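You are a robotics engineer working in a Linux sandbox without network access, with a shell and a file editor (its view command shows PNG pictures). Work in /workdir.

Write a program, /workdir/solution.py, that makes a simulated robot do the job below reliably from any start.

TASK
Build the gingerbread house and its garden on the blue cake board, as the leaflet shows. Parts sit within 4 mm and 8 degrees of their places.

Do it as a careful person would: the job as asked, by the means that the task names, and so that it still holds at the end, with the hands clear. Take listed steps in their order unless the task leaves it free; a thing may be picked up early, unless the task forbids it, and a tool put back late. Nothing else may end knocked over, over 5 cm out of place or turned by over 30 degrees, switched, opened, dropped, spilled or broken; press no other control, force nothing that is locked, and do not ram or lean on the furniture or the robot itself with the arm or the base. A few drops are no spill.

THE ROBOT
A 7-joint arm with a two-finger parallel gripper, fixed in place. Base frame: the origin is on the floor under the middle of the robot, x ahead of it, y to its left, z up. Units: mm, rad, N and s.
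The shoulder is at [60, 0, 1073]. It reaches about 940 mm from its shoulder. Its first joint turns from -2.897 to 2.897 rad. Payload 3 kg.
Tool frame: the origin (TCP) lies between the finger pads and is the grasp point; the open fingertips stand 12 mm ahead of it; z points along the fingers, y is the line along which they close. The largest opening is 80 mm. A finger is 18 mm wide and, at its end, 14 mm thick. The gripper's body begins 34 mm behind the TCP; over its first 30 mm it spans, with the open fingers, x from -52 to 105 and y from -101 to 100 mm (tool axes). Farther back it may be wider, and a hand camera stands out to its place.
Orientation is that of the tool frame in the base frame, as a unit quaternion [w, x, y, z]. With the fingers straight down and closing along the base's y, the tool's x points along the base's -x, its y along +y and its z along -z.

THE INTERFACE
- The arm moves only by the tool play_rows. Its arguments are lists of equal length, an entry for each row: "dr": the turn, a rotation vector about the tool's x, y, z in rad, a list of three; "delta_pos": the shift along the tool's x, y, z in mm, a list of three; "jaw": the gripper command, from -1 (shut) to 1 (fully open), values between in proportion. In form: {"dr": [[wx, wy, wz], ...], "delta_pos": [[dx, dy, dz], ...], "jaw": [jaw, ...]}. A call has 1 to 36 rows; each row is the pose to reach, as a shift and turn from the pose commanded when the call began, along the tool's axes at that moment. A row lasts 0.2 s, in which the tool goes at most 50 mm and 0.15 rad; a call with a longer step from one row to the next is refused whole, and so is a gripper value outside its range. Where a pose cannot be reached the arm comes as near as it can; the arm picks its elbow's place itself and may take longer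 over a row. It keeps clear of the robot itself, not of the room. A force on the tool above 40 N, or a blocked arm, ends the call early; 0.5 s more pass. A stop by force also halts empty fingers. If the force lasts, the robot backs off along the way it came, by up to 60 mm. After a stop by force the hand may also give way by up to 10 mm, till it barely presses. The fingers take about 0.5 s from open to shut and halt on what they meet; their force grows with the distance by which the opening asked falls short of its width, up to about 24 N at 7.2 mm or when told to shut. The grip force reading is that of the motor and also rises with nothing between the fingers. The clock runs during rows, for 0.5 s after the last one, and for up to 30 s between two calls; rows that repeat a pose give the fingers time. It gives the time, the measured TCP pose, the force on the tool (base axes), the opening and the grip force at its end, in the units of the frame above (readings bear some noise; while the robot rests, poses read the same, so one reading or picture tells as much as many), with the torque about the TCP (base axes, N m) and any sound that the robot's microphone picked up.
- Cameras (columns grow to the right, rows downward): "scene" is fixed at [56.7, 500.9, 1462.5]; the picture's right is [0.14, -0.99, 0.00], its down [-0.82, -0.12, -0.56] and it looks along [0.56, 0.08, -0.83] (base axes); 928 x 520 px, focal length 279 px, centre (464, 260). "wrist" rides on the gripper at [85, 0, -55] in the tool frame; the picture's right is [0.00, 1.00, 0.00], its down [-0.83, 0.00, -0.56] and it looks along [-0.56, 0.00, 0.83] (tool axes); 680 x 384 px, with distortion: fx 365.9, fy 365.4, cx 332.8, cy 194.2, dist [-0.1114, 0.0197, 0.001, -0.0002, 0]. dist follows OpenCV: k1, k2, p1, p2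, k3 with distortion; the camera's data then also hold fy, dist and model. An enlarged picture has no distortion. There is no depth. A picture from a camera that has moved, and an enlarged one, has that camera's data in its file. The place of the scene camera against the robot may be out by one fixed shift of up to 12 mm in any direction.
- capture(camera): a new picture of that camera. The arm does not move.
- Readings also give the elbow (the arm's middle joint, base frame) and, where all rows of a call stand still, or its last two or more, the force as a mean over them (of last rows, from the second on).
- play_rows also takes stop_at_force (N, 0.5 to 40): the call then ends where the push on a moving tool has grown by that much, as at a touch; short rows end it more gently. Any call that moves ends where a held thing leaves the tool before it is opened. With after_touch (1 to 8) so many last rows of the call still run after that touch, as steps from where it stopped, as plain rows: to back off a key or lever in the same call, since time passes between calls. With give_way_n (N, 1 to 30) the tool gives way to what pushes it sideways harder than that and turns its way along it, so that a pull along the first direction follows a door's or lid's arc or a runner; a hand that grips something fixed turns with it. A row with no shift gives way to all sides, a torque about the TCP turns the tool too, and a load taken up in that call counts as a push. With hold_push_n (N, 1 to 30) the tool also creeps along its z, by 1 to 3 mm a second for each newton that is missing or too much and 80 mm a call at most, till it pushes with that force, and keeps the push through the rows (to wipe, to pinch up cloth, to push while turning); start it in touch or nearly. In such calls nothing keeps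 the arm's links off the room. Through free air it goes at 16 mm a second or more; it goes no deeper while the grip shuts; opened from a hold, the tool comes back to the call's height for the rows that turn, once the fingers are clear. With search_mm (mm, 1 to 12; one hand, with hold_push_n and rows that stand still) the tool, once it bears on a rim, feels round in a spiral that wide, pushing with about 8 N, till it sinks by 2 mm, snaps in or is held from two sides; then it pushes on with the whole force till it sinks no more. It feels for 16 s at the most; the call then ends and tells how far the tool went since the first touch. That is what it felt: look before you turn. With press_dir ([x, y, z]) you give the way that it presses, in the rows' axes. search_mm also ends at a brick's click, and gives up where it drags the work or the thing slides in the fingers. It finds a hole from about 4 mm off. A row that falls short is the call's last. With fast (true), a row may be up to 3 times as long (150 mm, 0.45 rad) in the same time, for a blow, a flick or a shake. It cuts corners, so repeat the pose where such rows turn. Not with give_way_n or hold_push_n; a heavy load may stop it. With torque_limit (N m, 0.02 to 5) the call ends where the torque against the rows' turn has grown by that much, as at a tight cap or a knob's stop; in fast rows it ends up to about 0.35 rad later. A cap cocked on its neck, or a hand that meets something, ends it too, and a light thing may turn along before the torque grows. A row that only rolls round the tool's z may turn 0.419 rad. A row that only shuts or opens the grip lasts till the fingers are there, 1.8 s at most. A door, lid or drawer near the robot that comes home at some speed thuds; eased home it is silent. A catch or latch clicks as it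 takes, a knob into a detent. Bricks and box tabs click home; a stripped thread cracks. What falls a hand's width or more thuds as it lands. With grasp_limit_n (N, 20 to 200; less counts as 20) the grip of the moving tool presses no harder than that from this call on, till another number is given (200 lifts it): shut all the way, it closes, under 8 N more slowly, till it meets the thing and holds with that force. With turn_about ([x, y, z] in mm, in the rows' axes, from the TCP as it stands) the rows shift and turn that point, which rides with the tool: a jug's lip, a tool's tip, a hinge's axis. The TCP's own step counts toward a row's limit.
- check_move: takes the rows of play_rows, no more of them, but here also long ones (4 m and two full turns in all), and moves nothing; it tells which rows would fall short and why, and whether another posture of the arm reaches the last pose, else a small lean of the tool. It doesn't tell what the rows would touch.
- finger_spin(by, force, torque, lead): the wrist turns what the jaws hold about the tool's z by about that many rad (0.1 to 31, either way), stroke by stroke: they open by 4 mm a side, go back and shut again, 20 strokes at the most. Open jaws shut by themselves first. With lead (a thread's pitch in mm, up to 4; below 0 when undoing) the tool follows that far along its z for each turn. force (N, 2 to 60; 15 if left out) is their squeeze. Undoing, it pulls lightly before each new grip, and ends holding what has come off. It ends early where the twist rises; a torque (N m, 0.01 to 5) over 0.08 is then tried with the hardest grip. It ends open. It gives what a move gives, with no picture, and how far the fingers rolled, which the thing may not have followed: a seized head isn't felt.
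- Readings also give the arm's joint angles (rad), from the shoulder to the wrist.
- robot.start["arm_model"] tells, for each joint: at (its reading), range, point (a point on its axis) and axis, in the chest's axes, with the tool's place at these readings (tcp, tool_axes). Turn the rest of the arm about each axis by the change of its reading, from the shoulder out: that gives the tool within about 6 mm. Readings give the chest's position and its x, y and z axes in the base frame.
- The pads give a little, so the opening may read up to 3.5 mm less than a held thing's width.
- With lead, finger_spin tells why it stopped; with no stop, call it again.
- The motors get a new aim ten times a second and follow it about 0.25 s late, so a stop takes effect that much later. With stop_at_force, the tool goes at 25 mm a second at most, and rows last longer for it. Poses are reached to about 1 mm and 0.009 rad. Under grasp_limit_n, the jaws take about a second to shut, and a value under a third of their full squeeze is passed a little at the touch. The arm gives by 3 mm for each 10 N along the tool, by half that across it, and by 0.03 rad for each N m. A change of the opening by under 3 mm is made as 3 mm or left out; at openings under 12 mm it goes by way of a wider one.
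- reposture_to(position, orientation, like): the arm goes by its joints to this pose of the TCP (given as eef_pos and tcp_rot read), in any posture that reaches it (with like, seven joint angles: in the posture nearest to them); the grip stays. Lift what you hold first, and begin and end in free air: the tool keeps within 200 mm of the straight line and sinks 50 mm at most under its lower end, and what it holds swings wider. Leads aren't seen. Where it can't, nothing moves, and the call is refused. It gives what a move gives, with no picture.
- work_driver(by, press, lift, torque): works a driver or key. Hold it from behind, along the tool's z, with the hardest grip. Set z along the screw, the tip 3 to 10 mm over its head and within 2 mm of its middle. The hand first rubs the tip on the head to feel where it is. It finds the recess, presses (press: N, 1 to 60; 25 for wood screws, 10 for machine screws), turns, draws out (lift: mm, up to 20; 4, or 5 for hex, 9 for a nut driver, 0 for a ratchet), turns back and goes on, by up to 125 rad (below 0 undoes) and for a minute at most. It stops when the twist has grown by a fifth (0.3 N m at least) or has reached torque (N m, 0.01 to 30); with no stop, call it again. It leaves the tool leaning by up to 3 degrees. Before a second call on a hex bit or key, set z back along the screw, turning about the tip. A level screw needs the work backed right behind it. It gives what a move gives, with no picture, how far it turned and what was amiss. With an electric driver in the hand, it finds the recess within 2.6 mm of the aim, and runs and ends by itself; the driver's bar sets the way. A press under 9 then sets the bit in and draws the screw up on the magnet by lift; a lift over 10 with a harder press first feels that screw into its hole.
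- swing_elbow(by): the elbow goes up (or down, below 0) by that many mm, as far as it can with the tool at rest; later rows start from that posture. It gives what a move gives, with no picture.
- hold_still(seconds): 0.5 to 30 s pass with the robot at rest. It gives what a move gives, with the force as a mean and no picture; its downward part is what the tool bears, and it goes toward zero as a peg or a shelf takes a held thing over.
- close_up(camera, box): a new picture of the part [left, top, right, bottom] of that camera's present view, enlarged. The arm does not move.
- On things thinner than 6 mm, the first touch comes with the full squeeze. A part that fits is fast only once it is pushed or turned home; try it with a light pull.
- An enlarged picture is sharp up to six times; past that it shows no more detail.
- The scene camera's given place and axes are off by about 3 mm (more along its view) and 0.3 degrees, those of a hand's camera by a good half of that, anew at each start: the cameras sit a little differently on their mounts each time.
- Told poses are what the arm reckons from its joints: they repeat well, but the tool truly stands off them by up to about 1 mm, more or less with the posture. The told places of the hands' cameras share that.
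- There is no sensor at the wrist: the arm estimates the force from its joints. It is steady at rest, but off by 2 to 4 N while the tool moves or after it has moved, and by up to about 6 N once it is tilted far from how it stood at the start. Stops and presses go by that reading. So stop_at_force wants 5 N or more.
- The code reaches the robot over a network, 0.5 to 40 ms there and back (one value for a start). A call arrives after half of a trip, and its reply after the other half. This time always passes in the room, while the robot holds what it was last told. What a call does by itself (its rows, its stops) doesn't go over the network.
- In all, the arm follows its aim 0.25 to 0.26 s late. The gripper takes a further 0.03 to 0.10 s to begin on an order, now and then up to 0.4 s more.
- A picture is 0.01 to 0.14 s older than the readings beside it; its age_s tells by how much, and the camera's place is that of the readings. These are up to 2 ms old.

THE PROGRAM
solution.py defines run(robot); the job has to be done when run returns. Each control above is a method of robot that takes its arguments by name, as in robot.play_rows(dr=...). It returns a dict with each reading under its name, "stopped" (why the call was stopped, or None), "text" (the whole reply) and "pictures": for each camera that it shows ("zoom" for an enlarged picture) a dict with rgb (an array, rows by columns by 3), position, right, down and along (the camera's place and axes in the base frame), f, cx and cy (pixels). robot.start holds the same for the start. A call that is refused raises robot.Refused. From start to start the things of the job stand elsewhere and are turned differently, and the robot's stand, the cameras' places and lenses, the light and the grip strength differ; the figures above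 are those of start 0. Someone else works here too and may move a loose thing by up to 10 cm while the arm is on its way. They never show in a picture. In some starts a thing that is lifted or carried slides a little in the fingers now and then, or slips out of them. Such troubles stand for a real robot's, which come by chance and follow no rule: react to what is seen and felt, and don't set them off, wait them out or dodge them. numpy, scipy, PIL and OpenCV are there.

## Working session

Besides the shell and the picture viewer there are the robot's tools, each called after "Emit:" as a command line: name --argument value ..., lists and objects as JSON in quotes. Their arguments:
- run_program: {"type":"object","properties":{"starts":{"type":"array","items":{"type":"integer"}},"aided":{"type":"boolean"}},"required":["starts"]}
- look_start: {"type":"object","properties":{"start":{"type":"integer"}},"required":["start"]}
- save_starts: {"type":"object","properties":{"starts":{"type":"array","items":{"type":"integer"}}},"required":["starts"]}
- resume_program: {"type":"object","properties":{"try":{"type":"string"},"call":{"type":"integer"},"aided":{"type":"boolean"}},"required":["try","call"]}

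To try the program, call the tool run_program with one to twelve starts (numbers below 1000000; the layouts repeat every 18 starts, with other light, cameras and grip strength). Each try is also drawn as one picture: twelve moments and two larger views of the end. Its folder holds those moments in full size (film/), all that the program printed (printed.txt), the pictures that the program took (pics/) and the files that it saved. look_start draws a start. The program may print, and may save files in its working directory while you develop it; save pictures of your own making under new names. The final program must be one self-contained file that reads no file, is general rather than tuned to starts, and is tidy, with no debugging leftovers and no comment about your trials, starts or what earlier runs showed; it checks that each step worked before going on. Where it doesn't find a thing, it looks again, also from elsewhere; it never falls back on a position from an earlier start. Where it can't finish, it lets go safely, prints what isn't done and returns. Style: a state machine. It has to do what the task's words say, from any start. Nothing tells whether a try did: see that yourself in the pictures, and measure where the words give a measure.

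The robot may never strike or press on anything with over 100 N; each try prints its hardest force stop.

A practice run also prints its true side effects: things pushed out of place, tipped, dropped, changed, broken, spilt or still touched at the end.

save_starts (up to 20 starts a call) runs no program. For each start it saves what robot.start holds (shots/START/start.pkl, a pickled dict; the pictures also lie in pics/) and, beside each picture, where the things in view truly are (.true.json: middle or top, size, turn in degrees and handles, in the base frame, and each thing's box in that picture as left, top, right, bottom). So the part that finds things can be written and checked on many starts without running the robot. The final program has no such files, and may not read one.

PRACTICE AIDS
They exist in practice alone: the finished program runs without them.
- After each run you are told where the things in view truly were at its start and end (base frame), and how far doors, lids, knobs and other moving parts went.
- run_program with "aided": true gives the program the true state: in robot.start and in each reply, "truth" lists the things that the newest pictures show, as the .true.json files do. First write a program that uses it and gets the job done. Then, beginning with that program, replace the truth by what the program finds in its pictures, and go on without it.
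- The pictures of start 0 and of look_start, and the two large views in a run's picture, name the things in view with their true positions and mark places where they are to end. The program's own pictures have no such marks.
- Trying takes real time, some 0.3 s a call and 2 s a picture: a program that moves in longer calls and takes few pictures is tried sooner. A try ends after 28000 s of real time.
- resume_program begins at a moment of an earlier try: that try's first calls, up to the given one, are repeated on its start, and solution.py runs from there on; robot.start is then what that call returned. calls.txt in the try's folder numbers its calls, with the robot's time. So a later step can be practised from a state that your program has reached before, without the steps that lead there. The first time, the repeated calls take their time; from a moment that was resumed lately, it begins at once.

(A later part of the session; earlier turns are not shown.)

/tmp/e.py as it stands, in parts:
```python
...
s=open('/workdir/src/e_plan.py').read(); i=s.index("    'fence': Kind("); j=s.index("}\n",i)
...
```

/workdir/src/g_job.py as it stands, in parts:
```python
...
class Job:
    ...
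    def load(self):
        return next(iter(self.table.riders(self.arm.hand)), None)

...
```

```bash
cd /workdir; ls; wc -l src/*.py; diff -r src src_bak13
```

```text
data
dev
m.png
m0.png
m1.png
m2.png
mont.py
pics
py
runs
shots
solution.py
src
src_bak1
src_bak10
src_bak11
src_bak12
src_bak13
src_bak2
src_bak3
src_bak4
src_bak5
src_bak6
src_bak7
src_bak8
src_bak9
start0
   302 src/a_geometry.py
   169 src/b_shapes.py
   388 src/c_vision.py
   251 src/d_arm.py
   391 src/e_plan.py
   228 src/f_table.py
   481 src/g_job.py
  2210 total
diff -r src/d_arm.py src_bak13/d_arm.py
101,102c101
<         self.width, self.grip_force = reply['width'], reply['grasp_force']
<         self.force, self.elbow = np.array(reply['force']), np.array(reply['elbow'])
---
>         self.width, self.grip_force, self.elbow = reply['width'], reply['grasp_force'], np.array(reply['elbow'])
210,221d208
< 
<     def feed(self, shift):
<         """Moves a pinched thing on by short steps, and gives way to whatever pushes it against a pad."""
<         steps, side = int(np.linalg.norm(shift) / 1.1) + 1, self.T[:3, 1]
<         for step in range(steps):
<             self.creep(shift / steps, 2)
<             if step < 3:
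<                 unloaded = self.force @ side
<             for _ in range(3):
<                 push = self.force @ side - unloaded
<                 if abs(push) > 1.7:
<                     self.creep(side * np.copysign(0.5, push), 2)
diff -r src/e_plan.py src_bak13/e_plan.py
83,87c83,84
<     def by_faces(spots, tilts, cost):
<         return grips(7, BY_FACES, spots, tilts, cost, 0.9)
< 
<     by_peak = by_faces([(0, 0, 76)], SLIGHT, 0) + by_faces([(0, 0, 84)], SLIGHT, 2)
<     by_eave = by_faces([(-45, 0, 56), (45, 0, 56)], STEEP, 8)
---
>     by_peak = grips(7, BY_FACES, [(0, 0, 84)], SLIGHT, squash=0.9)
>     by_eave = grips(7, BY_FACES, [(-45, 0, 56), (45, 0, 56)], STEEP, 6, 0.9)
diff -r src/f_table.py src_bak13/f_table.py
217,220c217,219
<         def best(slides, spread, reach):
<             bodies = [Body(shape, shifted(part.T, -Z * slide)) for slide in slides]
<             found = [(fit(body, views, self.others(part), spread, reach, frame=pads), body.T) for body in bodies]
<             return max(found, key=lambda pair: pair[0] - 0.004 * gap(part.T, pair[1])[0])
---
>         def attempt(slide, spread):
>             body = Body(shape, shifted(part.T, -Z * slide))
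>             return fit(body, views, self.others(part), spread, 4, frame=pads), body.T
222,227c221,225
<         as_held, _ = best([0], (0.05, 0.1, 0.05, 0.0005, 0.0005, 0.0005), 4)
<         support, T = best((0, -4, 4, 8, 12, 16), (0.5, 0.25, 1.5, part.kind.rock, 0.03, 0.004), 4)
<         if support <= 0.6:      # it may have slid so far that it dangles
<             support, T = best((0, 8, 16, 24), (1, 0.25, 2, 0.04, 0.05, 0.01), 7)
<             part.T = T if support > 0.8 else part.T
<         elif support - as_held > (min(0.06, 0.6 * (1 - support)) if caught else part.kind.doubt):
---
>         as_held, _ = attempt(0, (0.05, 0.1, 0.05, 0.0005, 0.0005, 0.0005))
>         swung = (0.5, 0.25, 1.5, part.kind.rock, 0.03, 0.004)
>         support, T = max((attempt(slide, swung) for slide in (0, -4, 4, 8, 12, 16)),
>                          key=lambda found: found[0] - 0.004 * gap(part.T, found[1])[0])
>         if support > 0.6 and support - as_held > (min(0.06, 0.6 * (1 - support)) if caught else part.kind.doubt):
diff -r src/g_job.py src_bak13/g_job.py
376,380c376
<         way_in = plan.way * (goal - self.height())
<         if plan.part.kind.brittle:
<             arm.feed(way_in)
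<         else:
<             arm.creep(way_in, 1.5, 9)
---
>         arm.creep(plan.way * (goal - self.height()), 1.5, 9)
```

```bash
cd /workdir; cat src/d_arm.py; cat dev/ex17.py; cat dev/z6.py
```

```text
# ------------------------------------------------------------------------------ the arm

SHOULDER = np.array([60.0, 0.0, 1073.0])
FULL_STRETCH = 716.0            # from the shoulder to the wrist
CAMERA = pose((85, 0, -55), np.array([[0, -0.826, -0.564], [1, 0, 0], [0, -0.564, 0.826]]))
CAMERA_PITCH = rad(34.3)        # between the fingers and the camera's line of sight
PADS = pose((0, 0, 3))          # the middle of the pads
WHOLE = {'wrist': (0, 0, 680, 384), 'scene': (0, 0, 928, 520)}
MOST_ROWS = 30
PINCH = 0.65                    # how far under its width the jaws shut on a brittle thing


def pointing(yaw, tilt=0.0):
    """Fingers down with the camera looking toward yaw, then tilted toward where it looks."""
    return turned(Z, yaw) @ turned(Y, -tilt) @ pose(turn=np.diag([-1.0, 1.0, -1.0]))


def looking_at(target, yaw, pitch, distance):
    """The tool's pose from which the camera sees the target, pitch away from straight down."""
    T = pointing(yaw, pitch - CAMERA_PITCH)
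    return shifted(T, target - apply(T @ CAMERA, Z * distance))


def bearing(point):
    return heading(point - SHOULDER)


def radius(point):
    return np.linalg.norm((point - SHOULDER)[:2])


def around_shoulder(angle, distance):
    """The point of the table at this bearing and radius."""
    return np.r_[SHOULDER[:2] + distance * np.array([np.cos(angle), np.sin(angle)]), RACK_TOP]


def easy_pose(angle):
    """A pose high over the table at this bearing, with every joint well within its range."""
    return shifted(pointing(angle + np.pi / 4), around_shoulder(angle, 470) + Z * 270)


def raised(T, height, pull):
    """The pose T lifted to at least a height, and pulled toward the robot."""
    inward = -pull * unit((T[:3, 3] - SHOULDER) * [1, 1, 0])
    return shifted(T, inward + Z * max(height - T[2, 3], 0))


def posture(T):
    """With the elbow up: the wrist's distance from the shoulder, its bend, and its roll from mid-range."""
    x, z = T[:3, 0], T[:3, 2]
    line = T[:3, 3] - 207 * z - SHOULDER
    line -= 88 * unit(line - (line @ z) * z)
    stretch = np.linalg.norm(line)
    at_wrist = np.arccos(np.clip((393 ** 2 + stretch ** 2 - 327 ** 2) / (2 * 393 * stretch), -1, 1))
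    pitch = np.arcsin(line[2] / stretch) - at_wrist - 0.21
    forearm = unit(line * [1, 1, 0]) * np.cos(pitch) + Z * np.sin(pitch)
    level, hinge = unit(np.cross(Z, line)), np.cross(forearm, z)
    side = np.sign(hinge @ level)
    hinge = side * hinge + 0.6 * level
    roll = np.arctan2(z @ np.cross(hinge, x), hinge @ x)
    return stretch, side * np.arccos(forearm @ z), wrapped(0.75 * np.pi + roll)


def strain(T):
    """How awkward a pose is for the arm; infinite if it is out of the question."""
    stretch, bend, roll = posture(T)
    if stretch > FULL_STRETCH or bend < -0.55 or abs(roll) > 2.7:
        return np.inf
    return (max(stretch - 650, 0) / 25) ** 2 + (max(0.45 - bend, 0) / 0.35) ** 2 + (max(abs(roll) - 2, 0) / 0.35) ** 2


def sweep(A, B, stride, turn, eased=False):
    """Poses from A to B, a stride and a turn apart at most, the way round that the wrist allows."""
    def attitude(T):
        axis = np.cross(-Z, T[:3, 2])
        lean = unit(axis) * np.arctan2(np.linalg.norm(axis), -T[2, 2])
        return np.r_[T[:3, 3], lean, heading(-(pose(turn=-lean) @ T)[:3, 0])]

    start, change = attitude(A), attitude(B) - attitude(A)
    allowed = wrapped(bearing(B[:3, 3]) - bearing(A[:3, 3])) - (posture(B)[2] - posture(A)[2])
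    change[6] = allowed + wrapped(change[6] - allowed) if gap(A, B)[1] > 0.3 else wrapped(change[6])
    count = max(np.linalg.norm(change[:3]) / stride, (np.linalg.norm(change[3:6]) + abs(change[6])) / turn, 1e-6)
    shares = np.linspace(0, 1, int(np.ceil(count * 1.5 + 1 if eased else count)) + 1)[1:]
    shares = shares ** 2 * (3 - 2 * shares) if eased else shares
    return [pose(at[:3], at[3:6]) @ pointing(at[6]) for at in start + shares[:, None] * change]


class Arm:
    """Moves the tool, works the jaws and takes pictures."""

    def __init__(self, robot):
        self.robot = robot
        self.opening, self.pinching = 80.0, False
        self.hand = Body(hand_shape(80), np.eye(4))
        self.correction, self.gains = np.eye(4), np.ones(3)
        self._note(robot.start)
        self.commanded = self.T

    def _note(self, reply):
        self.width, self.grip_force = reply['width'], reply['grasp_force']
        self.force, self.elbow = np.array(reply['force']), np.array(reply['elbow'])
        self.hand.T = pose(reply['eef_pos'], Rotation.from_quat(np.roll(reply['tcp_rot'], -1)).as_matrix())
        self.hand.shape = hand_shape(round(self.width))
        self.wound = abs(reply['joint angles'][2]) > 1.3    # so that straight moves soon come to an end

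    @property
    def T(self):
        return self.hand.T

    @property
    def holding(self):
        if self.pinching:
            return self.width > self.opening - 0.1
        return self.grip_force > 0.7 and self.width > self.opening + 0.3

    def _rows(self, poses):
        steps = np.array([twist(inverse(self.commanded) @ T) for T in poses])
        for before, turn in zip(steps[:, 3:], steps[1:, 3:]):
            turn[:] = min(turn, turn - 2 * np.pi * unit(turn), key=lambda way: np.linalg.norm(way - before))
        return dict(delta_pos=steps[:, :3].tolist(), dr=steps[:, 3:].tolist(), jaw=[self.opening / 40 - 1] * len(poses))

    def _play(self, poses, **options):
        for some in np.array_split(np.array(poses), -(-len(poses) // MOST_ROWS)):
            held, reply = self.holding, self.robot.play_rows(**self._rows(some), **options)
            self._note(reply)
            if held and not self.holding and self.width > self.opening + 0.3:
                self._note(self.robot.hold_still(seconds=0.5))      # slack, but not shut: read the grip again
            # The joints stick and slip, so one reading tells only roughly what is commanded.
            self.commanded = self.T if reply['stopped'] else between(some[-1], self.T, 0.4)
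            if reply['stopped']:
                return False
        return True

    def _through(self, goals, *pace):
        return [T for A, B in zip([self.commanded, *goals], goals) for T in sweep(A, B, *pace)]

    def reaches(self, *goals):
        """Whether the arm can go through these poses in turn."""
        try:
            return 'would fall short' not in self.robot.check_move(**self._rows(self._through(goals, 400, 1.0)))
        except self.robot.Refused:
            return False

    def move(self, *goals):
        """Straight moves through free air; tells whether the arm arrived."""
        free = self._play(self._through(goals, 45, 0.14, True))
        distance, angle = gap(self.T, goals[-1])
        return free and distance < 6 and angle < 0.05

    def reposture(self, goal):
        """Goes by the joints to an easy pose, with the elbow up; tells whether the arm arrived."""
        try:
            self._note(self.robot.reposture_to(
                position=goal[:3, 3].tolist(), like=[bearing(goal[:3, 3]), -0.2, 0, 2.4, 0, 0.9, -0.8],
                orientation=np.roll(Rotation.from_matrix(goal[:3, :3]).as_quat(), 1).tolist()))
        except self.robot.Refused:
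            return False
        self.commanded = self.T
        return gap(self.T, goal)[0] < 10

    def settle(self, goal, point=(0, 0, 0)):
        """Goes to a pose close by, until a point that rides with the tool is well in its place."""
        for _ in range(4):
            miss = apply(goal, point) - apply(self.T, point)
            if np.linalg.norm(miss * [1, 1, 0.4]) < 0.55 and gap(self.T, goal)[1] < 0.009:
                break
            self.move(goal)

    def creep(self, shift, stride, force=6.0):
        """A slow straight shift that ends at a touch; tells whether it went all the way."""
        return self._play(sweep(self.commanded, shifted(self.commanded, shift), stride, 1), stop_at_force=force)

    def jaws(self, opening):
        self.opening, self.pinching = float(np.clip(opening, 0, 80)), False
        self._play([self.commanded] * 3)

    def jaws_miss(self, opening):
        """Works the jaws, and tells by how much they stand wider than asked."""
        self.jaws(opening)
        return self.width - opening

    def clasp(self, width, squeeze):
        """Shuts the jaws on a thing from close by, so that they meet it slowly."""
        self.jaws(width + 3)
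        self.jaws(width - squeeze)

    def feel(self, width):
        """How wide a thing is that the pads may meet a little sooner than at this width."""
        self.jaws(width + 4.3)
        felt = width + 0.3 + self.jaws_miss(width + 0.3)
        self.jaws(width + 9)
        return max(felt, width)

    def trim_jaws(self, width):
        """Readies the empty jaws for a pinch at this width.

        They step by whole millimetres from where they stand, and only a long stroke changes the odd fraction."""
        for stroke in range(40):
            misses = [self.jaws_miss(width - PINCH + wider) for wider in (14, 10, 7, 3)]
            if np.abs(misses).max() < 0.35 and abs(np.mean(misses)) < 0.16:
                break
            self.jaws(4 + stroke * 2.7 % 7)

    def pinch(self, width):
        """Shuts trimmed jaws on a brittle thing by their least step, which ends a hair under its width."""
        if abs(self.jaws_miss(width - PINCH + 3)) < 0.38:
            self.jaws(width - 0.2)
            self.pinching = True

    def feed(self, shift):
        """Moves a pinched thing on by short steps, and gives way to whatever pushes it against a pad."""
        steps, side = int(np.linalg.norm(shift) / 1.1) + 1, self.T[:3, 1]
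        for step in range(steps):
            self.creep(shift / steps, 2)
            if step < 3:
                unloaded = self.force @ side
            for _ in range(3):
                push = self.force @ side - unloaded
                if abs(push) > 1.7:
                    self.creep(side * np.copysign(0.5, push), 2)

    def raise_elbow(self):
        """Brings the elbow back over the line to the wrist if it has strayed to the side."""
        wrist = apply(self.T, Z * -207)
        if abs((self.elbow - SHOULDER) @ unit(np.cross(Z, wrist - SHOULDER))) > 45:
            self._note(self.robot.swing_elbow(by=100))

    def look(self, camera='wrist', box=None):
        """An undistorted picture of a part of the camera's view, by default of all."""
        reply = self.robot.close_up(camera=camera, box=[int(edge) for edge in box or WHOLE[camera]])
        picture, hand = reply['pictures']['zoom'], Body(self.hand.shape, self.T)
        return View(picture, hand, self.correction, self.gains) if camera == 'wrist' else View(picture, hand)

    def look_closer(self, body, whole, margin):
        """An enlarged picture of a body that the whole view shows, in a list; none if it would gain nothing."""
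        pixels, depth = whole.project(apply(body.T, body.shape.wires))
        shown = whole.holds(pixels)
        if not shown.any():
            return []
        # The raw picture, in which the box is given, has a longer focal length at its middle.
        flat = (pixels[shown] - whole.middle) / whole.focal
        pixels = whole.middle + 366 * flat * (1 - 0.1 * np.minimum((flat ** 2).sum(1, keepdims=True), 1))
        low, high = pixels.min(0), pixels.max(0)
        share = max(((high - low + 2 * margin * 366 / depth[shown].min()) / whole.size).max(), 1 / 4)
        if share > 0.8:
            return []
        size = np.array(WHOLE['wrist'][2:])
        corner = np.clip((low + high - share * size) / 2, 0, (1 - share) * size)
        return [self.look(box=[*corner, *(corner + share * size)])]


_steps0=leaflet_steps
def leaflet_steps(board):
    s=_steps0(board); return [s[8]]
_insert0=Job.insert
def insert(self):
    arm,plan,gate=self.arm,self.plan,self.gates[0]
    if self.attempts==0 and plan.seat in self.seats:
        for off in (0,0.7,-0.7,1.3,-1.3,0,1.9,-1.9,2.4,-2.4):
            self.go_to_height(gate.top+7); self.watch(); self.go_to_gate()
            arm.settle(self.entry(gate.top+3,(0,0))@pose(Y*off),self.load.local[:3,3])
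            _say('  OFFSET',off,'h %.1f'%self.height()); T0=arm.T
            arm.feed(plan.way*(0-self.height()))
            if not arm.holding: _say('  BROKE'); _CUR['dead']=1; break
            _say('  END',_r(inverse(T0)@arm.T)); self.watch(); _say('  DONE h %.1f'%self.height())
        if _CUR.get('dead'): return None
        self.go_to_height(gate.top+7)
    return _insert0(self)
Job.insert=insert
Job.seek=lambda self: None
import pickle,sys,glob,numpy as np
from scipy.spatial.transform import Rotation as R
for d in sorted(glob.glob(f'/workdir/runs/{sys.argv[1]}_*')):
    L=pickle.load(open(d+'/log.pkl','rb')); on=False; print(d[-8:])
    for e in L:
        if e[0]=='say':
            if 'OFFSET' in e[1]: on=True; out=[e[1][9:].split()[0].rjust(4)+':']; k=0; w0=None; wm=0
            elif on and ('END' in e[1] or 'BROKE' in e[1]): on=False; out.append('w+%.1f'%(wm-w0)+e[1].split('|')[0])
            elif 'DONE' in e[1]: print(*out,e[1][6:]); out=[]
            if 'BROKE' in e[1]: print(*out)
        if e[0]=='call' and on and e[2]=='play_rows':
            r=e[4]; y=R.from_quat(np.roll(r['tcp_rot'],-1)).as_matrix()[:,1]; f=np.array(r['force'])@y; dp=e[3]['delta_pos'][-1]
            if w0 is None: w0=r['width']; f0=f
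            wm=max(wm,r['width'])
            out.append(('>' if dp[1]>0.3 else '<' if dp[1]<-0.3 else '')+'%.1f'%(f-f0))
```

```bash
cd /workdir; cat src/g_job.py
```

```text
# ------------------------------------------------------------------------------ the job

MOST_TRIES = 10     # for each seat
MOST_SEARCHES = 5   # for a part that cannot be found or taken
SWAYS = (0, 0.5, -0.5, 0.25, -0.25, 0)      # each of them looks from other sides
# Where a part that catches is tried next: along the camera's view, in which it is seen least well, and across.
NUDGES = [(0, 0), (0, 0), (-1.4, 0), (1.4, 0), (0, 1), (0, -1), (-2.6, 0), (2.6, 0),
          (-1.2, 1.4), (1.2, -1.4), (-1.2, -1.4), (1.2, 1.4)]


class Job:
    """The state machine: each state is a method that returns the next one."""

    def __init__(self, robot):
        self.arm, self.table = Arm(robot), Table()
        self.steps = leaflet_steps(self.table.board)
        self.part, self.plan = None, None
        self.views = []         # pictures that the next state goes on with
        self.guesses = []       # where a part that went missing may be
        self.way_out = []       # the shifts that lift the part
        self.gates = []         # those that the part in the hand has still to pass
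        self.attempts = 0       # at the first of them
        self.board_searches = 0

    def run(self):
        state = self.find_board
        try:
            while state:
                state = state()
        except self.arm.robot.Refused as refusal:
            print(f'The robot refused a call: {refusal}')
            if self.load:
                self.set_down()
            self.finish()

    # -- helpers

    @property
    def seats(self):
        return [seat for step in self.steps for seat in step]

    @property
    def open_seats(self):
        """The free seats of the first step that is not done."""
        return next(filter(None, ([seat for seat in step if not seat.part] for step in self.steps)), [])

    @property
    def load(self):
        return next(iter(self.table.riders(self.arm.hand)), None)

    def follow_route(self, goal):
        path = route(self.arm.hand, self.load, goal, self.table.bodies)
        if not (path and self.arm.reaches(*path) and self.arm.move(*path)):
            return False
        self.arm.raise_elbow()
        return True

    def travel(self, goal):
        """Goes to a pose round everything that is known; tells whether it arrived.

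        Where the joints do not allow that, it goes by way of an easy pose."""
        if self.follow_route(goal):
            return True
        if self.load and not self.arm.holding:
            return False
        stop = easy_pose(bearing(self.arm.T[:3, 3]))
        if self.arm.wound or not self.arm.reaches(stop):
            return self.unwind() and self.follow_route(goal)
        return self.arm.reaches(stop, goal) and self.follow_route(stop) and self.follow_route(goal)

    def unwind(self):
        """Frees an arm that has wound up or flipped its wrist: up into free air, and from there by the joints."""
        stops = [raised(self.arm.T, height, pull) for height in (1020, 980, 940) for pull in (0, 80, 160)]
        return any(map(self.follow_route, stops)) and self.arm.reposture(easy_pose(bearing(self.arm.T[:3, 3])))

    def view_of(self, target, swing=0.0, pitch=0.35, distance=440):
        """A picture of a point in a list, if need be from nearer the robot; it is empty if the arm cannot get there."""
        for ease in (0, 0.25, 0.5):
            if self.travel(looking_at(target, bearing(target) + swing * (1 - ease), pitch + ease, distance)):
                return [self.arm.look()]
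        return []

    def look_at(self, body, margin=8):
        """The whole view from where the hand is, and an enlarged one of a body."""
        whole = self.arm.look()
        return [whole, *self.arm.look_closer(body, whole, margin)]

    def first_workable(self, candidates):
        for plan in itertools.islice(candidates, 60):
            fetch = [] if self.load else [plan.pick(HOVER), plan.pick(), plan.pick(HOVER)]
            if self.arm.reaches(easy_pose(bearing(plan.part.centre)), *fetch, plan.place(HOVER), plan.place()):
                return plan
        return None

    def detours(self, part, places, seats):
        """Plans that bring a part to a place where it can be taken anew, with a grip that suits one of the seats."""
        @functools.cache
        def useful(place):
            onward = plans([Part(part.name, place.T)], seats, self.table.others(part))
            return not place.has(part) and self.first_workable(onward)
        return plans([part], places, self.table.bodies, useful=useful)

    def ways(self, parts, seats):
        """Series of plans that bring one of the parts nearer to one of the seats, the most direct first."""
        table = self.table
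        yield plans(parts, seats, table.bodies)
        for part in parts:
            parking = table.parking(part)
            if part.fallen:
                yield plans([part], parking, table.bodies)
                yield self.detours(part, table.beds(part, 1), parking)
            else:
                yield self.detours(part, parking, seats)
        for other in table.riders(None):
            if other not in parts and clearance(other, parts, 30) < 30:
                away = [spot for spot in table.parking(other) if clearance(Body(other.shape, spot.T), parts, 50) == 50]
                yield plans([other], away, table.bodies)

    # -- states that find things

    def find_board(self):
        arm, table = self.arm, self.table
        self.board_searches += 1
        table.locate(table.board, [arm.look('scene')], SHOULDER, 1200)
        arm.move(shifted(arm.T, Z * max(1100 - arm.T[2, 3], 0)))
        guesses = [table.board.centre] * table.board.found
        guesses += [around_shoulder(angle, 580) for angle in bearing(arm.T[:3, 3]) + np.arange(0, -3, -0.6)]
        for guess in guesses:
            self.views = self.view_of(guess)
            if table.locate(table.board, self.views, guess, 600):
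                arm.gains = arm.gains * white_balance(table.board, self.views)
                self.views[0].adjust(arm.correction, arm.gains)
                return self.find_leaflet
        return self.finish

    def find_leaflet(self):
        table, middle = self.table, self.table.board.centre
        behind = around_shoulder(bearing(middle), radius(middle) + 220) + Z * 130
        for swing in (0, 0.4, -0.4):
            if table.locate(table.leaflet, self.views + self.view_of(behind, swing, 1.0, 480), middle, 450):
                break
        return self.calibrate_camera

    def calibrate_camera(self):
        arm, table = self.arm, self.table
        close = [view for swing, pitch in ((1.1, 0.6), (0, 0.1), (-1.1, 0.6))
                 for view in self.view_of(table.board.centre, swing, pitch, 260)]
        if fit(table.board, self.views + close, table.bodies, FLAT, 10) < 0.6 * SEEN:
            return self.find_board if self.board_searches < 3 else self.finish
        arm.correction = calibrate(table.board, self.views + close, table.bodies)
        return self.survey

    def survey(self):
        """Looks to both sides of the board for whatever has not been found."""
        table, middle = self.table, self.table.board.centre
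        for swing, farther in ((0.6, 0), (0.9, 0), (0.4, 150), (0.3, -150)):
            missing = [body for body in (table.rack, *table.riders(None), table.tray) if not body.found]
            if not missing:
                break
            for side in (-1, 1):
                self.views += self.view_of(around_shoulder(bearing(middle) + side * swing, radius(middle) + farther))
            for body in missing:
                table.locate(body, self.views, middle, 600)
        table.map_cloth(self.views)
        return self.choose

    def scan(self):
        """Looks over the whole table for a part that is missing."""
        table, part, middle = self.table, self.part, self.table.board.centre
        for swings, farther in (((0.6, 0, -0.6), 0), ((-0.9, -0.3, 0.3, 0.9), -120), ((0.45, -0.45), 120)):
            views = [view for swing in swings
                     for view in self.view_of(around_shoulder(bearing(middle) + swing, radius(middle) + farther),
                                              2 * SWAYS[part.searches - 1])]
            if table.identify(part, views, [seat.T for seat in table.slots(part)], middle, 600):
                return self.examine
        return self.choose

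    def seek(self):
        """Looks from three sides for a part that is not where it was taken to be."""
        table, part = self.table, self.part
        middle = np.r_[part.centre[:2], RACK_TOP + 20]
        anew = SWAYS[part.searches]
        views = [view for swing in (0, 1.1, -1.1) for view in self.view_of(middle, swing + anew, 0.5 - anew / 3, 330)]
        for body in (table.board, table.rack, table.tray):
            if np.linalg.norm(body.centre - middle) < 220 and not table.follow(body, views, 6):
                table.locate(body, views, body.centre, 350)
        if table.identify(part, views, [part.T, *self.guesses], middle, 220):
            return self.examine
        self.guesses = []
        return self.choose

    def examine(self):
        """Looks closely at how the part that was sought stands or lies."""
        table, part = self.table, self.part
        middle, views = part.centre, []
        for swing in np.array([-0.9, 0.9]) + SWAYS[part.searches]:
            for whole in self.view_of(middle, swing, 0.65, 260):
                views += self.arm.look_closer(part, whole, 20) or [whole]
        guesses = [part.T, *(T for T in self.guesses if gap(T, part.T)[0] < 40)]
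        table.identify(part, views, guesses, middle, part.shape.radius + 30)
        for seat in self.open_seats:
            if seat.has(part):
                seat.part = part
        self.guesses = []
        return self.choose

    # -- states that fetch a part

    def choose(self):
        table, seats = self.table, [seat for seat in self.open_seats if seat.tries < MOST_TRIES]
        if not seats:
            return self.finish
        if self.arm.wound:
            self.unwind()
        used = [seat.part for seat in self.seats]
        parts = [part for part in table.parts if part not in used and part.name in [seat.name for seat in seats]]
        doubtful = min(parts, key=lambda part: (part.found, part.searches, part.T[2, 2]))
        # A part that is missing may lie in the way of the others, so it is looked for first.
        ready = [part for part in parts if part.found and (doubtful.found or doubtful.searches) and table.way_out(part)]
        plan = next(filter(None, map(self.first_workable, self.ways(ready, seats))), None)
        if plan:
            self.part, self.plan = plan.part, plan
            plan.part.picks.append(plan.pick())
            (plan.seat if plan.seat in seats else seats[0]).tries += 1
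            return self.approach
        if doubtful.searches == MOST_SEARCHES:
            return self.finish
        self.part = doubtful
        doubtful.searches += 1
        return self.seek if doubtful.found else self.scan

    def approach(self):
        arm, table, plan, part = self.arm, self.table, self.plan, self.plan.part
        if part.kind.brittle:
            arm.trim_jaws(plan.grip.width)
        arm.jaws(plan.pick_opening)
        if not self.travel(plan.pick(HOVER)):
            return self.choose
        expected, self.views = part.T, self.look_at(part)
        if part.carrier:
            table.follow(part.carrier, self.views, 6)
            seen = table.refit(part, self.views, SNUG, 3)
        else:
            seen = table.refit_loose(part, self.views)
        if not seen:
            return self.seek
        self.way_out = table.way_out(part)
        return self.grasp if self.way_out and gap(part.T, expected)[0] < 8 else self.choose

    def grasp(self):
        arm, table, plan, part = self.arm, self.table, self.plan, self.plan.part
        height = plan.depth + 8
        arm.move(plan.pick(height))
        views = self.look_at(part)
        if not table.refit(part, views, np.multiply(SNUG, 0.6), 2.5):
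            return self.seek
        if not part.carrier:
            table.refit_loose(part, self.views + views)
        arm.settle(plan.pick(height))
        if arm.creep(-part.rise * height, 3):
            arm.settle(plan.pick())
        if gap(arm.T, plan.pick())[0] < 3:      # the fingertips may just touch what a part lies on
            if part.kind.brittle:
                arm.pinch(plan.grip.width)
            else:
                arm.clasp(arm.feel(plan.grip.width) if part.kind.capped else plan.grip.width, part.kind.squeeze)
            if arm.holding and arm.width < plan.grip.width + 2.4:
                self.guesses, part.searches = [part.T], 0
                # The pads centre and square the part; its other errors stay.
                error = twist(inverse(plan.pick()) @ arm.T) * [1, 0, 1, 0, 1, 0]
                part.put(arm.T @ inverse(plan.grip.pose @ pose(error[:3], error[3:])), arm.hand)
                return self.lift
            arm.jaws(plan.pick_opening)
        arm.creep(part.rise * height, 4, 8)
        return self.seek

    def lift(self):
        for shift in self.way_out:
            self.arm.creep(shift, 3 if shift is self.way_out[0] else 5, 10)
            if not self.arm.holding:
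                return self.lost
        return self.carry

    def lost(self):
        """The part has slipped out of the fingers."""
        arm, plan, part = self.arm, self.plan, self.plan.part
        self.guesses.append(plan.seated)
        fallen = shifted(part.T, Z * (RACK_TOP - part.T[2, 3]))
        part.put(min(fallen, *self.guesses, key=lambda T: gap(T, fallen)[0] + 30 * (T is fallen)), None)
        arm.jaws(plan.pick_opening)
        arm.creep(Z * 50, 5, 10)
        return self.seek

    # -- states that set a part in

    def target(self, height, aside=0.0, swivel=0.0):
        """The tool's pose that holds the part at a height over its seat."""
        return self.plan.over(height) @ pose(Y * aside, Z * swivel) @ inverse(self.load.local)

    def height(self):
        """How high the part in the hand is over its seat."""
        way = self.plan.way
        return (self.load.T - self.plan.over())[:3, 3] @ way / (way @ way)

    def go_to_height(self, height):
        """Tells whether the part in the hand got there without a touch."""
        return abs(height - self.height()) < 1 or self.arm.creep(self.plan.way * (height - self.height()), 4, 9)

    def go_to_gate(self):
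        """Brings the part to just over the next gate; one that touches sooner hangs lower than it was taken to."""
        top, first = self.gates[0].top, self.gates[0] is self.plan.seat.gates[0]
        if not self.go_to_height(top + 3) and first and top + 3 < self.height() < top + 15:
            self.load.T = shifted(self.load.T, Z * (top + 0.5 - self.height()))
            self.go_to_height(top + 3)

    def lookout(self):
        """The height from which the part in the hand and its seat are first looked at."""
        heights = self.plan.seat.gates[0].top + np.arange(25, 101, 15)
        return next((height for height in heights if self.plan.hidden(height, self.table.bodies) < 0.25), heights[0])

    def easiest(self, *poses):
        """Of poses of the tool, the one that suits the arm best and leaves the hand the most room."""
        obstacles = self.table.others(self.load)
        return min(poses, key=lambda T: strain(T) - clearance(Body(self.arm.hand.shape, T), obstacles, 10))

    def entry(self, height, nudge):
        """The target for the next gate, turned as that asks, the way that is nearest."""
        poses = [self.target(height, swivel=side * self.gates[0].swivel) for side in (-1, 1)]
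        nearest = min(poses, key=lambda T: gap(T, self.arm.T)[1])
        return shifted(nearest, apply(turned(Z, heading(-nearest[:3, 0])), (*nudge, 0)))

    def watch(self):
        """Refits the part in the hand and its seat to fresh pictures; tells whether the seat's base was seen."""
        arm, table, part, seat = self.arm, self.table, self.load, self.plan.seat
        views = self.look_at(part, 14)
        table.refit_held(part, self.plan.grip.squash, views, arm.T @ PADS, self.attempts > 0)
        seen = seat.base is TABLE or table.follow(seat.base, views[:1])
        if seat.mate:
            table.refit(seat.mate.part, views, (0.3, 0.5, 0.1, 0.003, 0.002, 0.005), 2.5)
        return seen

    def sound(self):
        """Sets the part down on its socket's rim, to square it and to feel how far it hangs from the fingers."""
        rim, part = self.gates[0].top, self.load
        self.go_to_height(rim + 16)
        self.arm.settle(self.easiest(self.target(rim + 16, 5), self.target(rim + 16, -5)))
        if not self.arm.creep(self.plan.way * -20, 1.5, 7):
            part.T = shifted(part.T, Z * (rim + 0.5 - self.height()))
        self.go_to_height(rim + 5)

    def carry(self):
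        table, seat = self.table, self.plan.seat
        self.gates, self.attempts = list(seat.gates), 0
        for looked_again in (False, True):
            height, swivel = self.lookout(), self.gates[0].swivel
            arrived = self.travel(self.easiest(self.target(height, swivel=swivel), self.target(height, swivel=-swivel)))
            if not self.arm.holding:
                return self.lost
            if not arrived:
                return self.put_back
            if self.watch() or looked_again:
                break
            views = self.view_of(seat.base.centre) + self.view_of(seat.base.centre, 0.8)
            if not (table.follow(seat.base, views, 8) or table.locate(seat.base, views, seat.base.centre, 350)):
                return self.put_back
        return self.insert

    def insert(self):
        arm, plan, gate = self.arm, self.plan, self.gates[0]
        self.go_to_gate()
        self.watch()
        self.go_to_gate()
        arm.settle(self.entry(gate.top + 3, NUDGES[self.attempts]), self.load.local[:3, 3])
        goal = gate.passed - 2.5 if self.gates[1:] else 0 if plan.part.kind.drop else -2
        way_in = plan.way * (goal - self.height())
        if plan.part.kind.brittle:
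            arm.feed(way_in)
        else:
            arm.creep(way_in, 1.5, 9)
        if not arm.holding:
            return self.lost
        self.watch()
        if self.height() > gate.passed:
            return self.back_off
        self.gates, self.attempts = self.gates[1:], 0
        if not self.gates:
            return self.release
        arm.settle(self.target(self.height()))
        return self.insert

    def back_off(self):
        """The part has stopped short: it has caught on something, or hangs lower than it was taken to."""
        seat = self.plan.seat
        self.attempts += 1
        if self.attempts == len(NUDGES):
            self.go_to_height(seat.gates[0].top + 15)
            return self.put_back
        if seat.rim and not self.gates[1:] and self.attempts % 4 == 1 and not self.load.kind.brittle:
            self.sound()
        if self.gates[0] is seat.gates[0]:
            self.go_to_height(self.lookout())
            self.watch()
        return self.insert if self.arm.holding else self.lost

    def put_back(self):
        """Finds a place to park the part in the hand."""
        table, plan = self.table, self.plan
        if not self.arm.holding:
            return self.lost
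        if plan.seat not in self.seats:
            return self.set_down
        # A round part stands by itself, and need not be fitted into anything.
        places = table.beds(plan.part, 0) if plan.part.kind.symmetry > 2 else table.parking(plan.part)
        parking = self.first_workable(plans([plan.part], places, table.bodies, plan.grip))
        if not parking:
            return self.set_down
        self.plan = parking
        return self.carry

    def set_down(self):
        """Lowers the part until it rests on whatever is under it, and lets go."""
        arm, plan, part = self.arm, self.plan, self.plan.part
        arm.creep(Z * (TABLE_TOP - 3 - apply(part.T, part.shape.corners)[:, 2].min()), 4, 7)
        arm.jaws(plan.grip.width + 9)
        part.put(part.T, None)
        arm.creep(Z * (plan.depth + 12), 4, 8)
        return self.seek

    def release(self):
        arm, plan = self.arm, self.plan
        arm.jaws(plan.place_opening)
        plan.part.put(plan.seated, None if plan.seat.base is TABLE else plan.seat.base)
        self.guesses = []
        arm.creep(plan.way * (plan.depth + 12), 4, 8)
        return self.check

    def check(self):
        """Looks from two sides whether the part sits in its place now that it is let go."""
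        arm, table, plan, part = self.arm, self.table, self.plan, self.plan.part
        views = []
        for _ in range(2):
            if any(map(self.travel, viewpoints(part, arm.T, table.bodies, views))):
                views += self.look_at(part)
        if part.carrier:
            table.follow(part.carrier, views)
        if not table.confirm(part, views, plan.seated):
            part.put(plan.seated, None)
        elif plan.seat.has(part):
            plan.seat.part = part
            return self.choose
        elif part.kind.squat and plan.seat in self.seats and gap(part.T, plan.seated)[0] < 6 and self.attempts < 3:
            return self.coax
        self.guesses = [plan.seated]
        return self.seek

    def coax(self):
        """Drags a part that is perched on its socket's rim toward its low side, so that it drops in."""
        arm, plan, part = self.arm, self.plan, self.plan.part
        self.attempts += 1
        if not self.travel(plan.place(30)):
            return self.seek
        self.table.follow(plan.seat.base, [arm.look()])
        arm.settle(plan.place(30))
        if not arm.creep(plan.way * -30, 3):
            arm.creep(plan.way * 30, 4, 8)
            return self.seek
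        arm.settle(plan.place())
        arm.clasp(plan.grip.width, part.kind.squeeze)
        forward = unit(arm.T[:3, 0] * [1, 1, 0])
        arm.creep(forward * np.copysign(3, forward @ part.T[:3, 2]), 1, 9)
        return self.release

    def finish(self):
        self.travel(easy_pose(bearing(self.arm.T[:3, 3])))
        undone = [seat.name for seat in self.seats if not seat.part]
        print('Not done: ' + ', '.join(undone) if undone else 'The house and its garden are built.')


def run(robot):
    Job(robot).run()
```

```bash
cd /workdir; cat src/e_plan.py | sed -n 1,230p; cat src/b_shapes.py | grep -n -i -A14 "def fence"
```

```text
# ------------------------------------------------------------------------------ the plan

HOVER = 70.0            # over a grip, for the look before and after
FROM_ABOVE = -0.55      # the upward part of the fingers' direction is less than this
FROM_ASIDE = -0.3       # and less than this where a part that has fallen is stood up
ON_FACE, ON_SIDE = (np.pi / 2, 0, 0), (0, rad(102), 0)      # the turns by which a part falls over


@dataclass(eq=False)
class Grip:
    pose: np.ndarray    # of the tool in the part's frame
    width: float
    cost: float
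    squash: float       # to what share of its width the pads press the part
    span: float         # what the open jaws have to take in
    tipped: np.ndarray  # how the closing jaws tip the part, where the hand leans to reach it


@dataclass
class Kind:
    shape: Shape
    symmetry: int       # in how many turns about its z it looks the same
    grips: list
    lines: list         # on which the jaws can take it when it has fallen over: middle, direction and width
    squeeze: float      # by how much the jaws are asked to shut under its width
    face: tuple = (0, 1, 0)     # the side from which it is seen best
    rock: float = 0.003         # how far it may rock from pad to pad
    doubt: float = 0.06         # how much better a fit has to be to show that it has slid
    drop: float = 0.0           # how far over its seat it is let go
    falls: tuple = (ON_FACE,)   # the ways in which it can lie
    stout: bool = False         # let go aslant, it drops onto its foot
    capped: bool = False        # the pads may meet a cap that is wider than the rest, and crush it
    squat: bool = False         # caught aslant on its socket's rim, it looks nearly as if it were seated

    @property
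    def brittle(self):
        return self.squeeze == PINCH


def grips(width, yaws, spots, tilts, cost=0.0, squash=1.0):
    """Grips with the middle of the pads at spots of a part, tilted by so many degrees."""
    return [Grip(pose(spot) @ pointing(yaw, rad(tilt)) @ inverse(PADS), width, cost + (tilt / 35) ** 2, squash,
                 width, np.eye(4)) for yaw, spot, tilt in itertools.product(yaws, spots, tilts)]


def leaning(upright, degrees, pivot):
    """Grips by the faces that reach farther: the hand leans, and the part tips about a height as the jaws shut."""
    return [replace(grip, cost=grip.cost + 2.5 + degrees / 8,
                    span=grip.width + 2 * rad(degrees) * (grip.pose[2, 3] - pivot + 12),
                    tipped=pose(Z * pivot, X * side * rad(degrees)) @ pose(Z * -pivot))
            for grip in upright for side in (-1, 1)]


BY_FACES, BY_EDGES, ALL_ROUND = (0, np.pi), (-np.pi / 2, np.pi / 2), np.arange(16) * np.pi / 8
SLIGHT, STEEP = (0, -12, 12, -24, 24), (0, -12, 12, -22, 22, -30, 30, -37, 37, -45, 45)


def across(width, *heights):
    return [((0, 0, height), X, width) for height in heights]


def through(width, *spots):
    return [((x, 0, z), Y, width) for x, z in spots]


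def end_to_end(width, *places):
    return [((x, 0, width / 2), Z, width) for x in places]


def grips_round(T, middle, direction, width):
    """Grips from above on a line through a part in the pose T, with the pads reaching more or less far past it."""
    middle, y = apply(T, middle), T[:3, :3] @ direction
    down = unit(y[2] * y - Z)
    frame = inverse(T) @ pose(middle, np.c_[np.cross(y, down), y, down])
    return [Grip(frame @ pose(Z * (reach - 9 * (np.cos(tilt) + abs(np.sin(tilt)))), Y * tilt) @ turned(Z, yaw)
                 @ inverse(PADS), width, 4 + 5 / reach, 1.0, width, np.eye(4))
            for tilt, yaw, reach in itertools.product(rad(np.arange(-48, 49, 12)), BY_FACES, (9, 6, 3.5, 2, 1))
            if abs(y[2]) < 0.8 and middle[2] - reach > TABLE_TOP]


def gable():
    def by_faces(spots, tilts, cost):
        return grips(7, BY_FACES, spots, tilts, cost, 0.9)

    by_peak = by_faces([(0, 0, 76)], SLIGHT, 0) + by_faces([(0, 0, 84)], SLIGHT, 2)
    by_eave = by_faces([(-45, 0, 56), (45, 0, 56)], STEEP, 8)
    return Kind(gable_shape(), 2, by_peak + leaning(by_peak, 7, 4.5) + leaning(by_peak, 12, 4.5) + by_eave,
                through(7, (0, 84), (-45, 50), (45, 50), (-40, 14), (40, 14)), 4.2)


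def wall():
    lines = across(74, 47, 29, 11) + end_to_end(58, -22, 0, 22) + through(7, (0, 45), (-25, 40), (25, 40))
    return Kind(wall_shape(), 2, grips(7, BY_FACES, [(0, 0, 42)], SLIGHT, squash=0.9), lines, 4.2)


def door():
    holds = grips(29.5, BY_EDGES, [(0, 0, 28)], STEEP) + grips(29.5, BY_EDGES, [(0, -4, 33), (0, 4, 33)], STEEP, 1)
    return Kind(door_shape(), 2, holds, across(29.5, 28, 18, 8) + end_to_end(46.8, 0) + through(7, (0, 32)), 3.3)


def roof():
    def by_knob(height, tilts):
        return grips(28, BY_FACES, [(8.3, 0, height)], tilts, squash=0.945)

    holds = (by_knob(18, (0,)) + by_knob(20.5, STEEP[1:]) + leaning(by_knob(24, STEEP), 6, 20)
             + leaning(by_knob(26.5, STEEP), 10, 20) + grips(27, BY_EDGES, [(8.3, 0, 20.5)], STEEP, 3.5, 0.93))
    return Kind(roof_shape(), 1, holds, [], 2.7, face=(0, 0, 1))


def chimney():
    holds = (grips(26, BY_FACES, [(0, 0, 30.5)], (0,)) + grips(26, BY_FACES, [(0, 0, 32)], STEEP[1:])
             + grips(28.2, BY_EDGES, [(0, 0, 34)], SLIGHT, 2))
    lines = across(28.2, 34) + across(41.6, 8) + through(26, (0, 31))
    return Kind(chimney_shape(), 2, holds, lines, 1.7, falls=(ON_FACE, ON_SIDE), stout=True, capped=True)


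def tree(shape):
    """Trees are too thin to be pinched by their faces, so they hang by the tips of a tier."""
    lines = across(33.5, 49) + across(43.4, 29) + across(52, 6)
    return Kind(shape, 2, grips(33.5, BY_EDGES, [(0, 0, 51)], STEEP), lines, 2.5, rock=0.03)


def gumdrop(material):
    holds = grips(19.5, ALL_ROUND, [(0, 0, 18)], STEEP, squash=0.94)
    return Kind(gumdrop_shape(material), 16, holds, across(19.5, 9, 13) + end_to_end(21, 0), 4.2,
                face=(0, 0, 0), drop=2, stout=True, squat=True)


def fence():
    holds = grips(60, BY_EDGES, [(0, 0, 23), (0, 0, 27)], SLIGHT) + grips(60, BY_EDGES, [(0, 0, 31)], SLIGHT, 4)
    return Kind(fence_shape(), 2, holds, across(60, 25, 15, 6), PINCH, drop=1)


def stick():
    holds = grips(12, ALL_ROUND, [(0, 0, 35)], SLIGHT) + grips(12, ALL_ROUND, [(0, 0, 43)], SLIGHT, 1.5)
    return Kind(stick_shape(), 16, holds, across(12, 46, 28, 10), 3.2, face=(0, 0, 0), doubt=0.15)


KINDS = {
    'gable': gable(),
    'wall': wall(),
    'door': door(),
    'roof': roof(),
    'chimney': chimney(),
    'dark tree': tree(dark_tree_shape()),
    'pale tree': tree(pale_tree_shape()),
    'orange gumdrop': gumdrop(ORANGE),
    'purple gumdrop': gumdrop(PURPLE),
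    'yellow gumdrop': gumdrop(YELLOW),
    'fence': fence(),
    'candy stick': stick(),
}


class Part(Body):
    def __init__(self, name, T=NOWHERE, carrier=None):
        self.name, self.kind = name, KINDS[name]
        self.picks = []         # the poses in which the tool has gone for it
        self.searches = 0       # since it was last in the hand
        super().__init__(self.kind.shape, T, carrier)

    @property
    def fallen(self):
        return bool(self.T[2, 2] < 0.8)

    @property
    def rise(self):
        """The way in which it comes free: a part that only leans may still be in its slot."""
        return Z if self.fallen else self.T[:3, 2]

    @property
    def grips(self):
        """Those that come from above."""
        askew = bool(self.T[2, 2] < 0.99)
        spare = [grip for line in self.kind.lines * askew for grip in grips_round(self.T, *line)]
        return [grip for grip in self.kind.grips + spare if (self.T @ grip.tipped @ grip.pose)[2, 2] < FROM_ABOVE]


@dataclass
class Gate:
    """A stretch of the way into a seat on which a part may catch, as heights over the seat."""
    top: float
    passed: float
    swivel: float = 0.0     # the part goes through it turned by this much, to be narrower


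@dataclass(eq=False)
class Seat:
    """A part's place on a base, and the way from which it comes in, in its own frame."""
    name: str
    base: Body
    pose: np.ndarray
    gates: list
    rim: bool = True        # whether the last gate is a socket with a level rim
    way: tuple = (0, 0, 1)
    mate: 'Seat' = None     # the seat of the part that it slots into
    cost: float = 0.0
    part: Part = None
    tries: int = 0

    @property
    def T(self):
        if self.mate:
            return self.base.T @ pose((*self.mate.part.local[:2, 3], 0), self.pose[:3, :3])
        return self.base.T @ self.pose

    def has(self, part):
        """Whether the part sits here: well within what is allowed, or just within if it cannot be bettered."""
        distance, angle = (3.8, rad(7.5)) if part.searches or self.tries > 4 else (3.2, rad(5.5))
        kind, local = part.kind, inverse(self.T) @ part.T
        spin = 0 if kind.symmetry > 2 else wrapped(heading(local[:3, 0]) * kind.symmetry) / kind.symmetry
        off = part.centre - apply(self.T, kind.shape.centre)
        return (part.name == self.name and np.linalg.norm(off) < distance and not (kind.squat and off[2] > 0.9)
                and np.hypot(np.arccos(min(local[2, 2], 1)), spin) < angle)


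def leaflet_steps(board):
    def seat(name, place, *gates, yaw=0.0, z=0.0, **more):
        return Seat(name, board, pose((*place, z), Z * yaw), list(gates), **more)

    across, sides = np.pi / 2, (-1, 1)
    pitch = np.arctan2(RIDGE[1] - EAVE[1], EAVE[0])
    on_slope = pose((EAVE[0], 0, EAVE[1]), Y * pitch) @ pose((-42.7, 0, 0))
    dark_trees = [seat('dark tree', place, Gate(10.5, 4.5), yaw=across) for place in TREES]
    return [
        [seat('gable', (0, HOUSE_Y + side * 42.1), Gate(12.5, 3.5)) for side in sides],
        [seat('wall', (side * 51.75, HOUSE_Y), Gate(82, 52, rad(30)), Gate(12.5, 4.5), yaw=across) for side in sides],
        [seat('door', (0, DOOR_Y), Gate(9.5, 4.5))],
        [Seat('roof', board, pose(Y * HOUSE_Y, Z * yaw) @ on_slope, [Gate(10, 2.5)], rim=False, way=(-0.15, 0, 1))
100:def fence_shape():
101-    half = 29.85 / 4
102-    pickets = half * np.array([-3, -1, 1, 3])
103-    solids = [slab([(x - half, 0), (x + half, 0), (x + half, 30.4), (x, 34.8), (x - half, 30.4)], -3.5, 3.5, PINK)
104-              for x in pickets]
105-    return Shape(solids, piping([[(-27, 20.5), (27, 20.5)]] + [[(x, 9), (x, 29)] for x in pickets], 4))
106-
107-
108-def stick_shape():
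109-    return Shape(lathed([(6, 0), (6, 56)], CANDY))
110-
111-
112-# The rack's slots, from the door's: for each kind of part their half length, half width and places.
113-RACK_SLOTS = {
114-    'gable': (57, 5.1, [(-68, 212), (-108, 265)]),
```

```bash
cd /workdir; grep -n "fence" src/e_plan.py src/f_table.py src/c_vision.py src/b_shapes.py; cat > dev/z7.py <<'EOF'
import pickle,sys,glob,numpy as np
from scipy.spatial.transform import Rotation as R
for d in sorted(glob.glob(f'/workdir/runs/{sys.argv[1]}_*')):
    L=pickle.load(open(d+'/log.pkl','rb')); print(d[-8:]); seq=[]
    def flush():
        if len(seq)>=6:
            f0=np.mean([s[0] for s in seq[1:3]],0); w0=seq[1][1]; Rm=seq[0][2]
            print('  z:',' '.join('%5.1f'%(s[0]-f0)[2] for s in seq))
            print('  y:',' '.join('%5.1f'%((s[0]-f0)@Rm[:,1]) for s in seq))
            print('  x:',' '.join('%5.1f'%((s[0]-f0)@np.cross(Rm[:,1],[0,0,1])) for s in seq))
            print('  w:',' '.join('%5.1f'%(s[1]-w0) for s in seq)); print()
        seq.clear()
    for e in L:
        if e[0]=='call':
            if e[2]=='play_rows' and len(e[3]['delta_pos'])==1 and 57<e[4]['width']<62 and 'stop_at_force' in e[3] and np.linalg.norm(e[3]['delta_pos'][0])<1.2:
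                r=e[4]; seq.append((np.array(r['force']),r['width'],R.from_quat(np.roll(r['tcp_rot'],-1)).as_matrix()))
            else: flush()
    flush()
EOF
./py z7.py 048
```

```text
src/e_plan.py:130:def fence():
src/e_plan.py:132:    return Kind(fence_shape(), 2, holds, across(60, 25, 15, 6), PINCH, drop=1)
src/e_plan.py:151:    'fence': fence(),
src/e_plan.py:238:        [seat('fence', place, Gate(9.5, 3.5)) for place in FENCES],
src/b_shapes.py:100:def fence_shape():
src/b_shapes.py:119:    'fence': (32, 5.1, [(-78, 0), (-168, 0)]),
start212
start239
start245
start258
start262
start267
```

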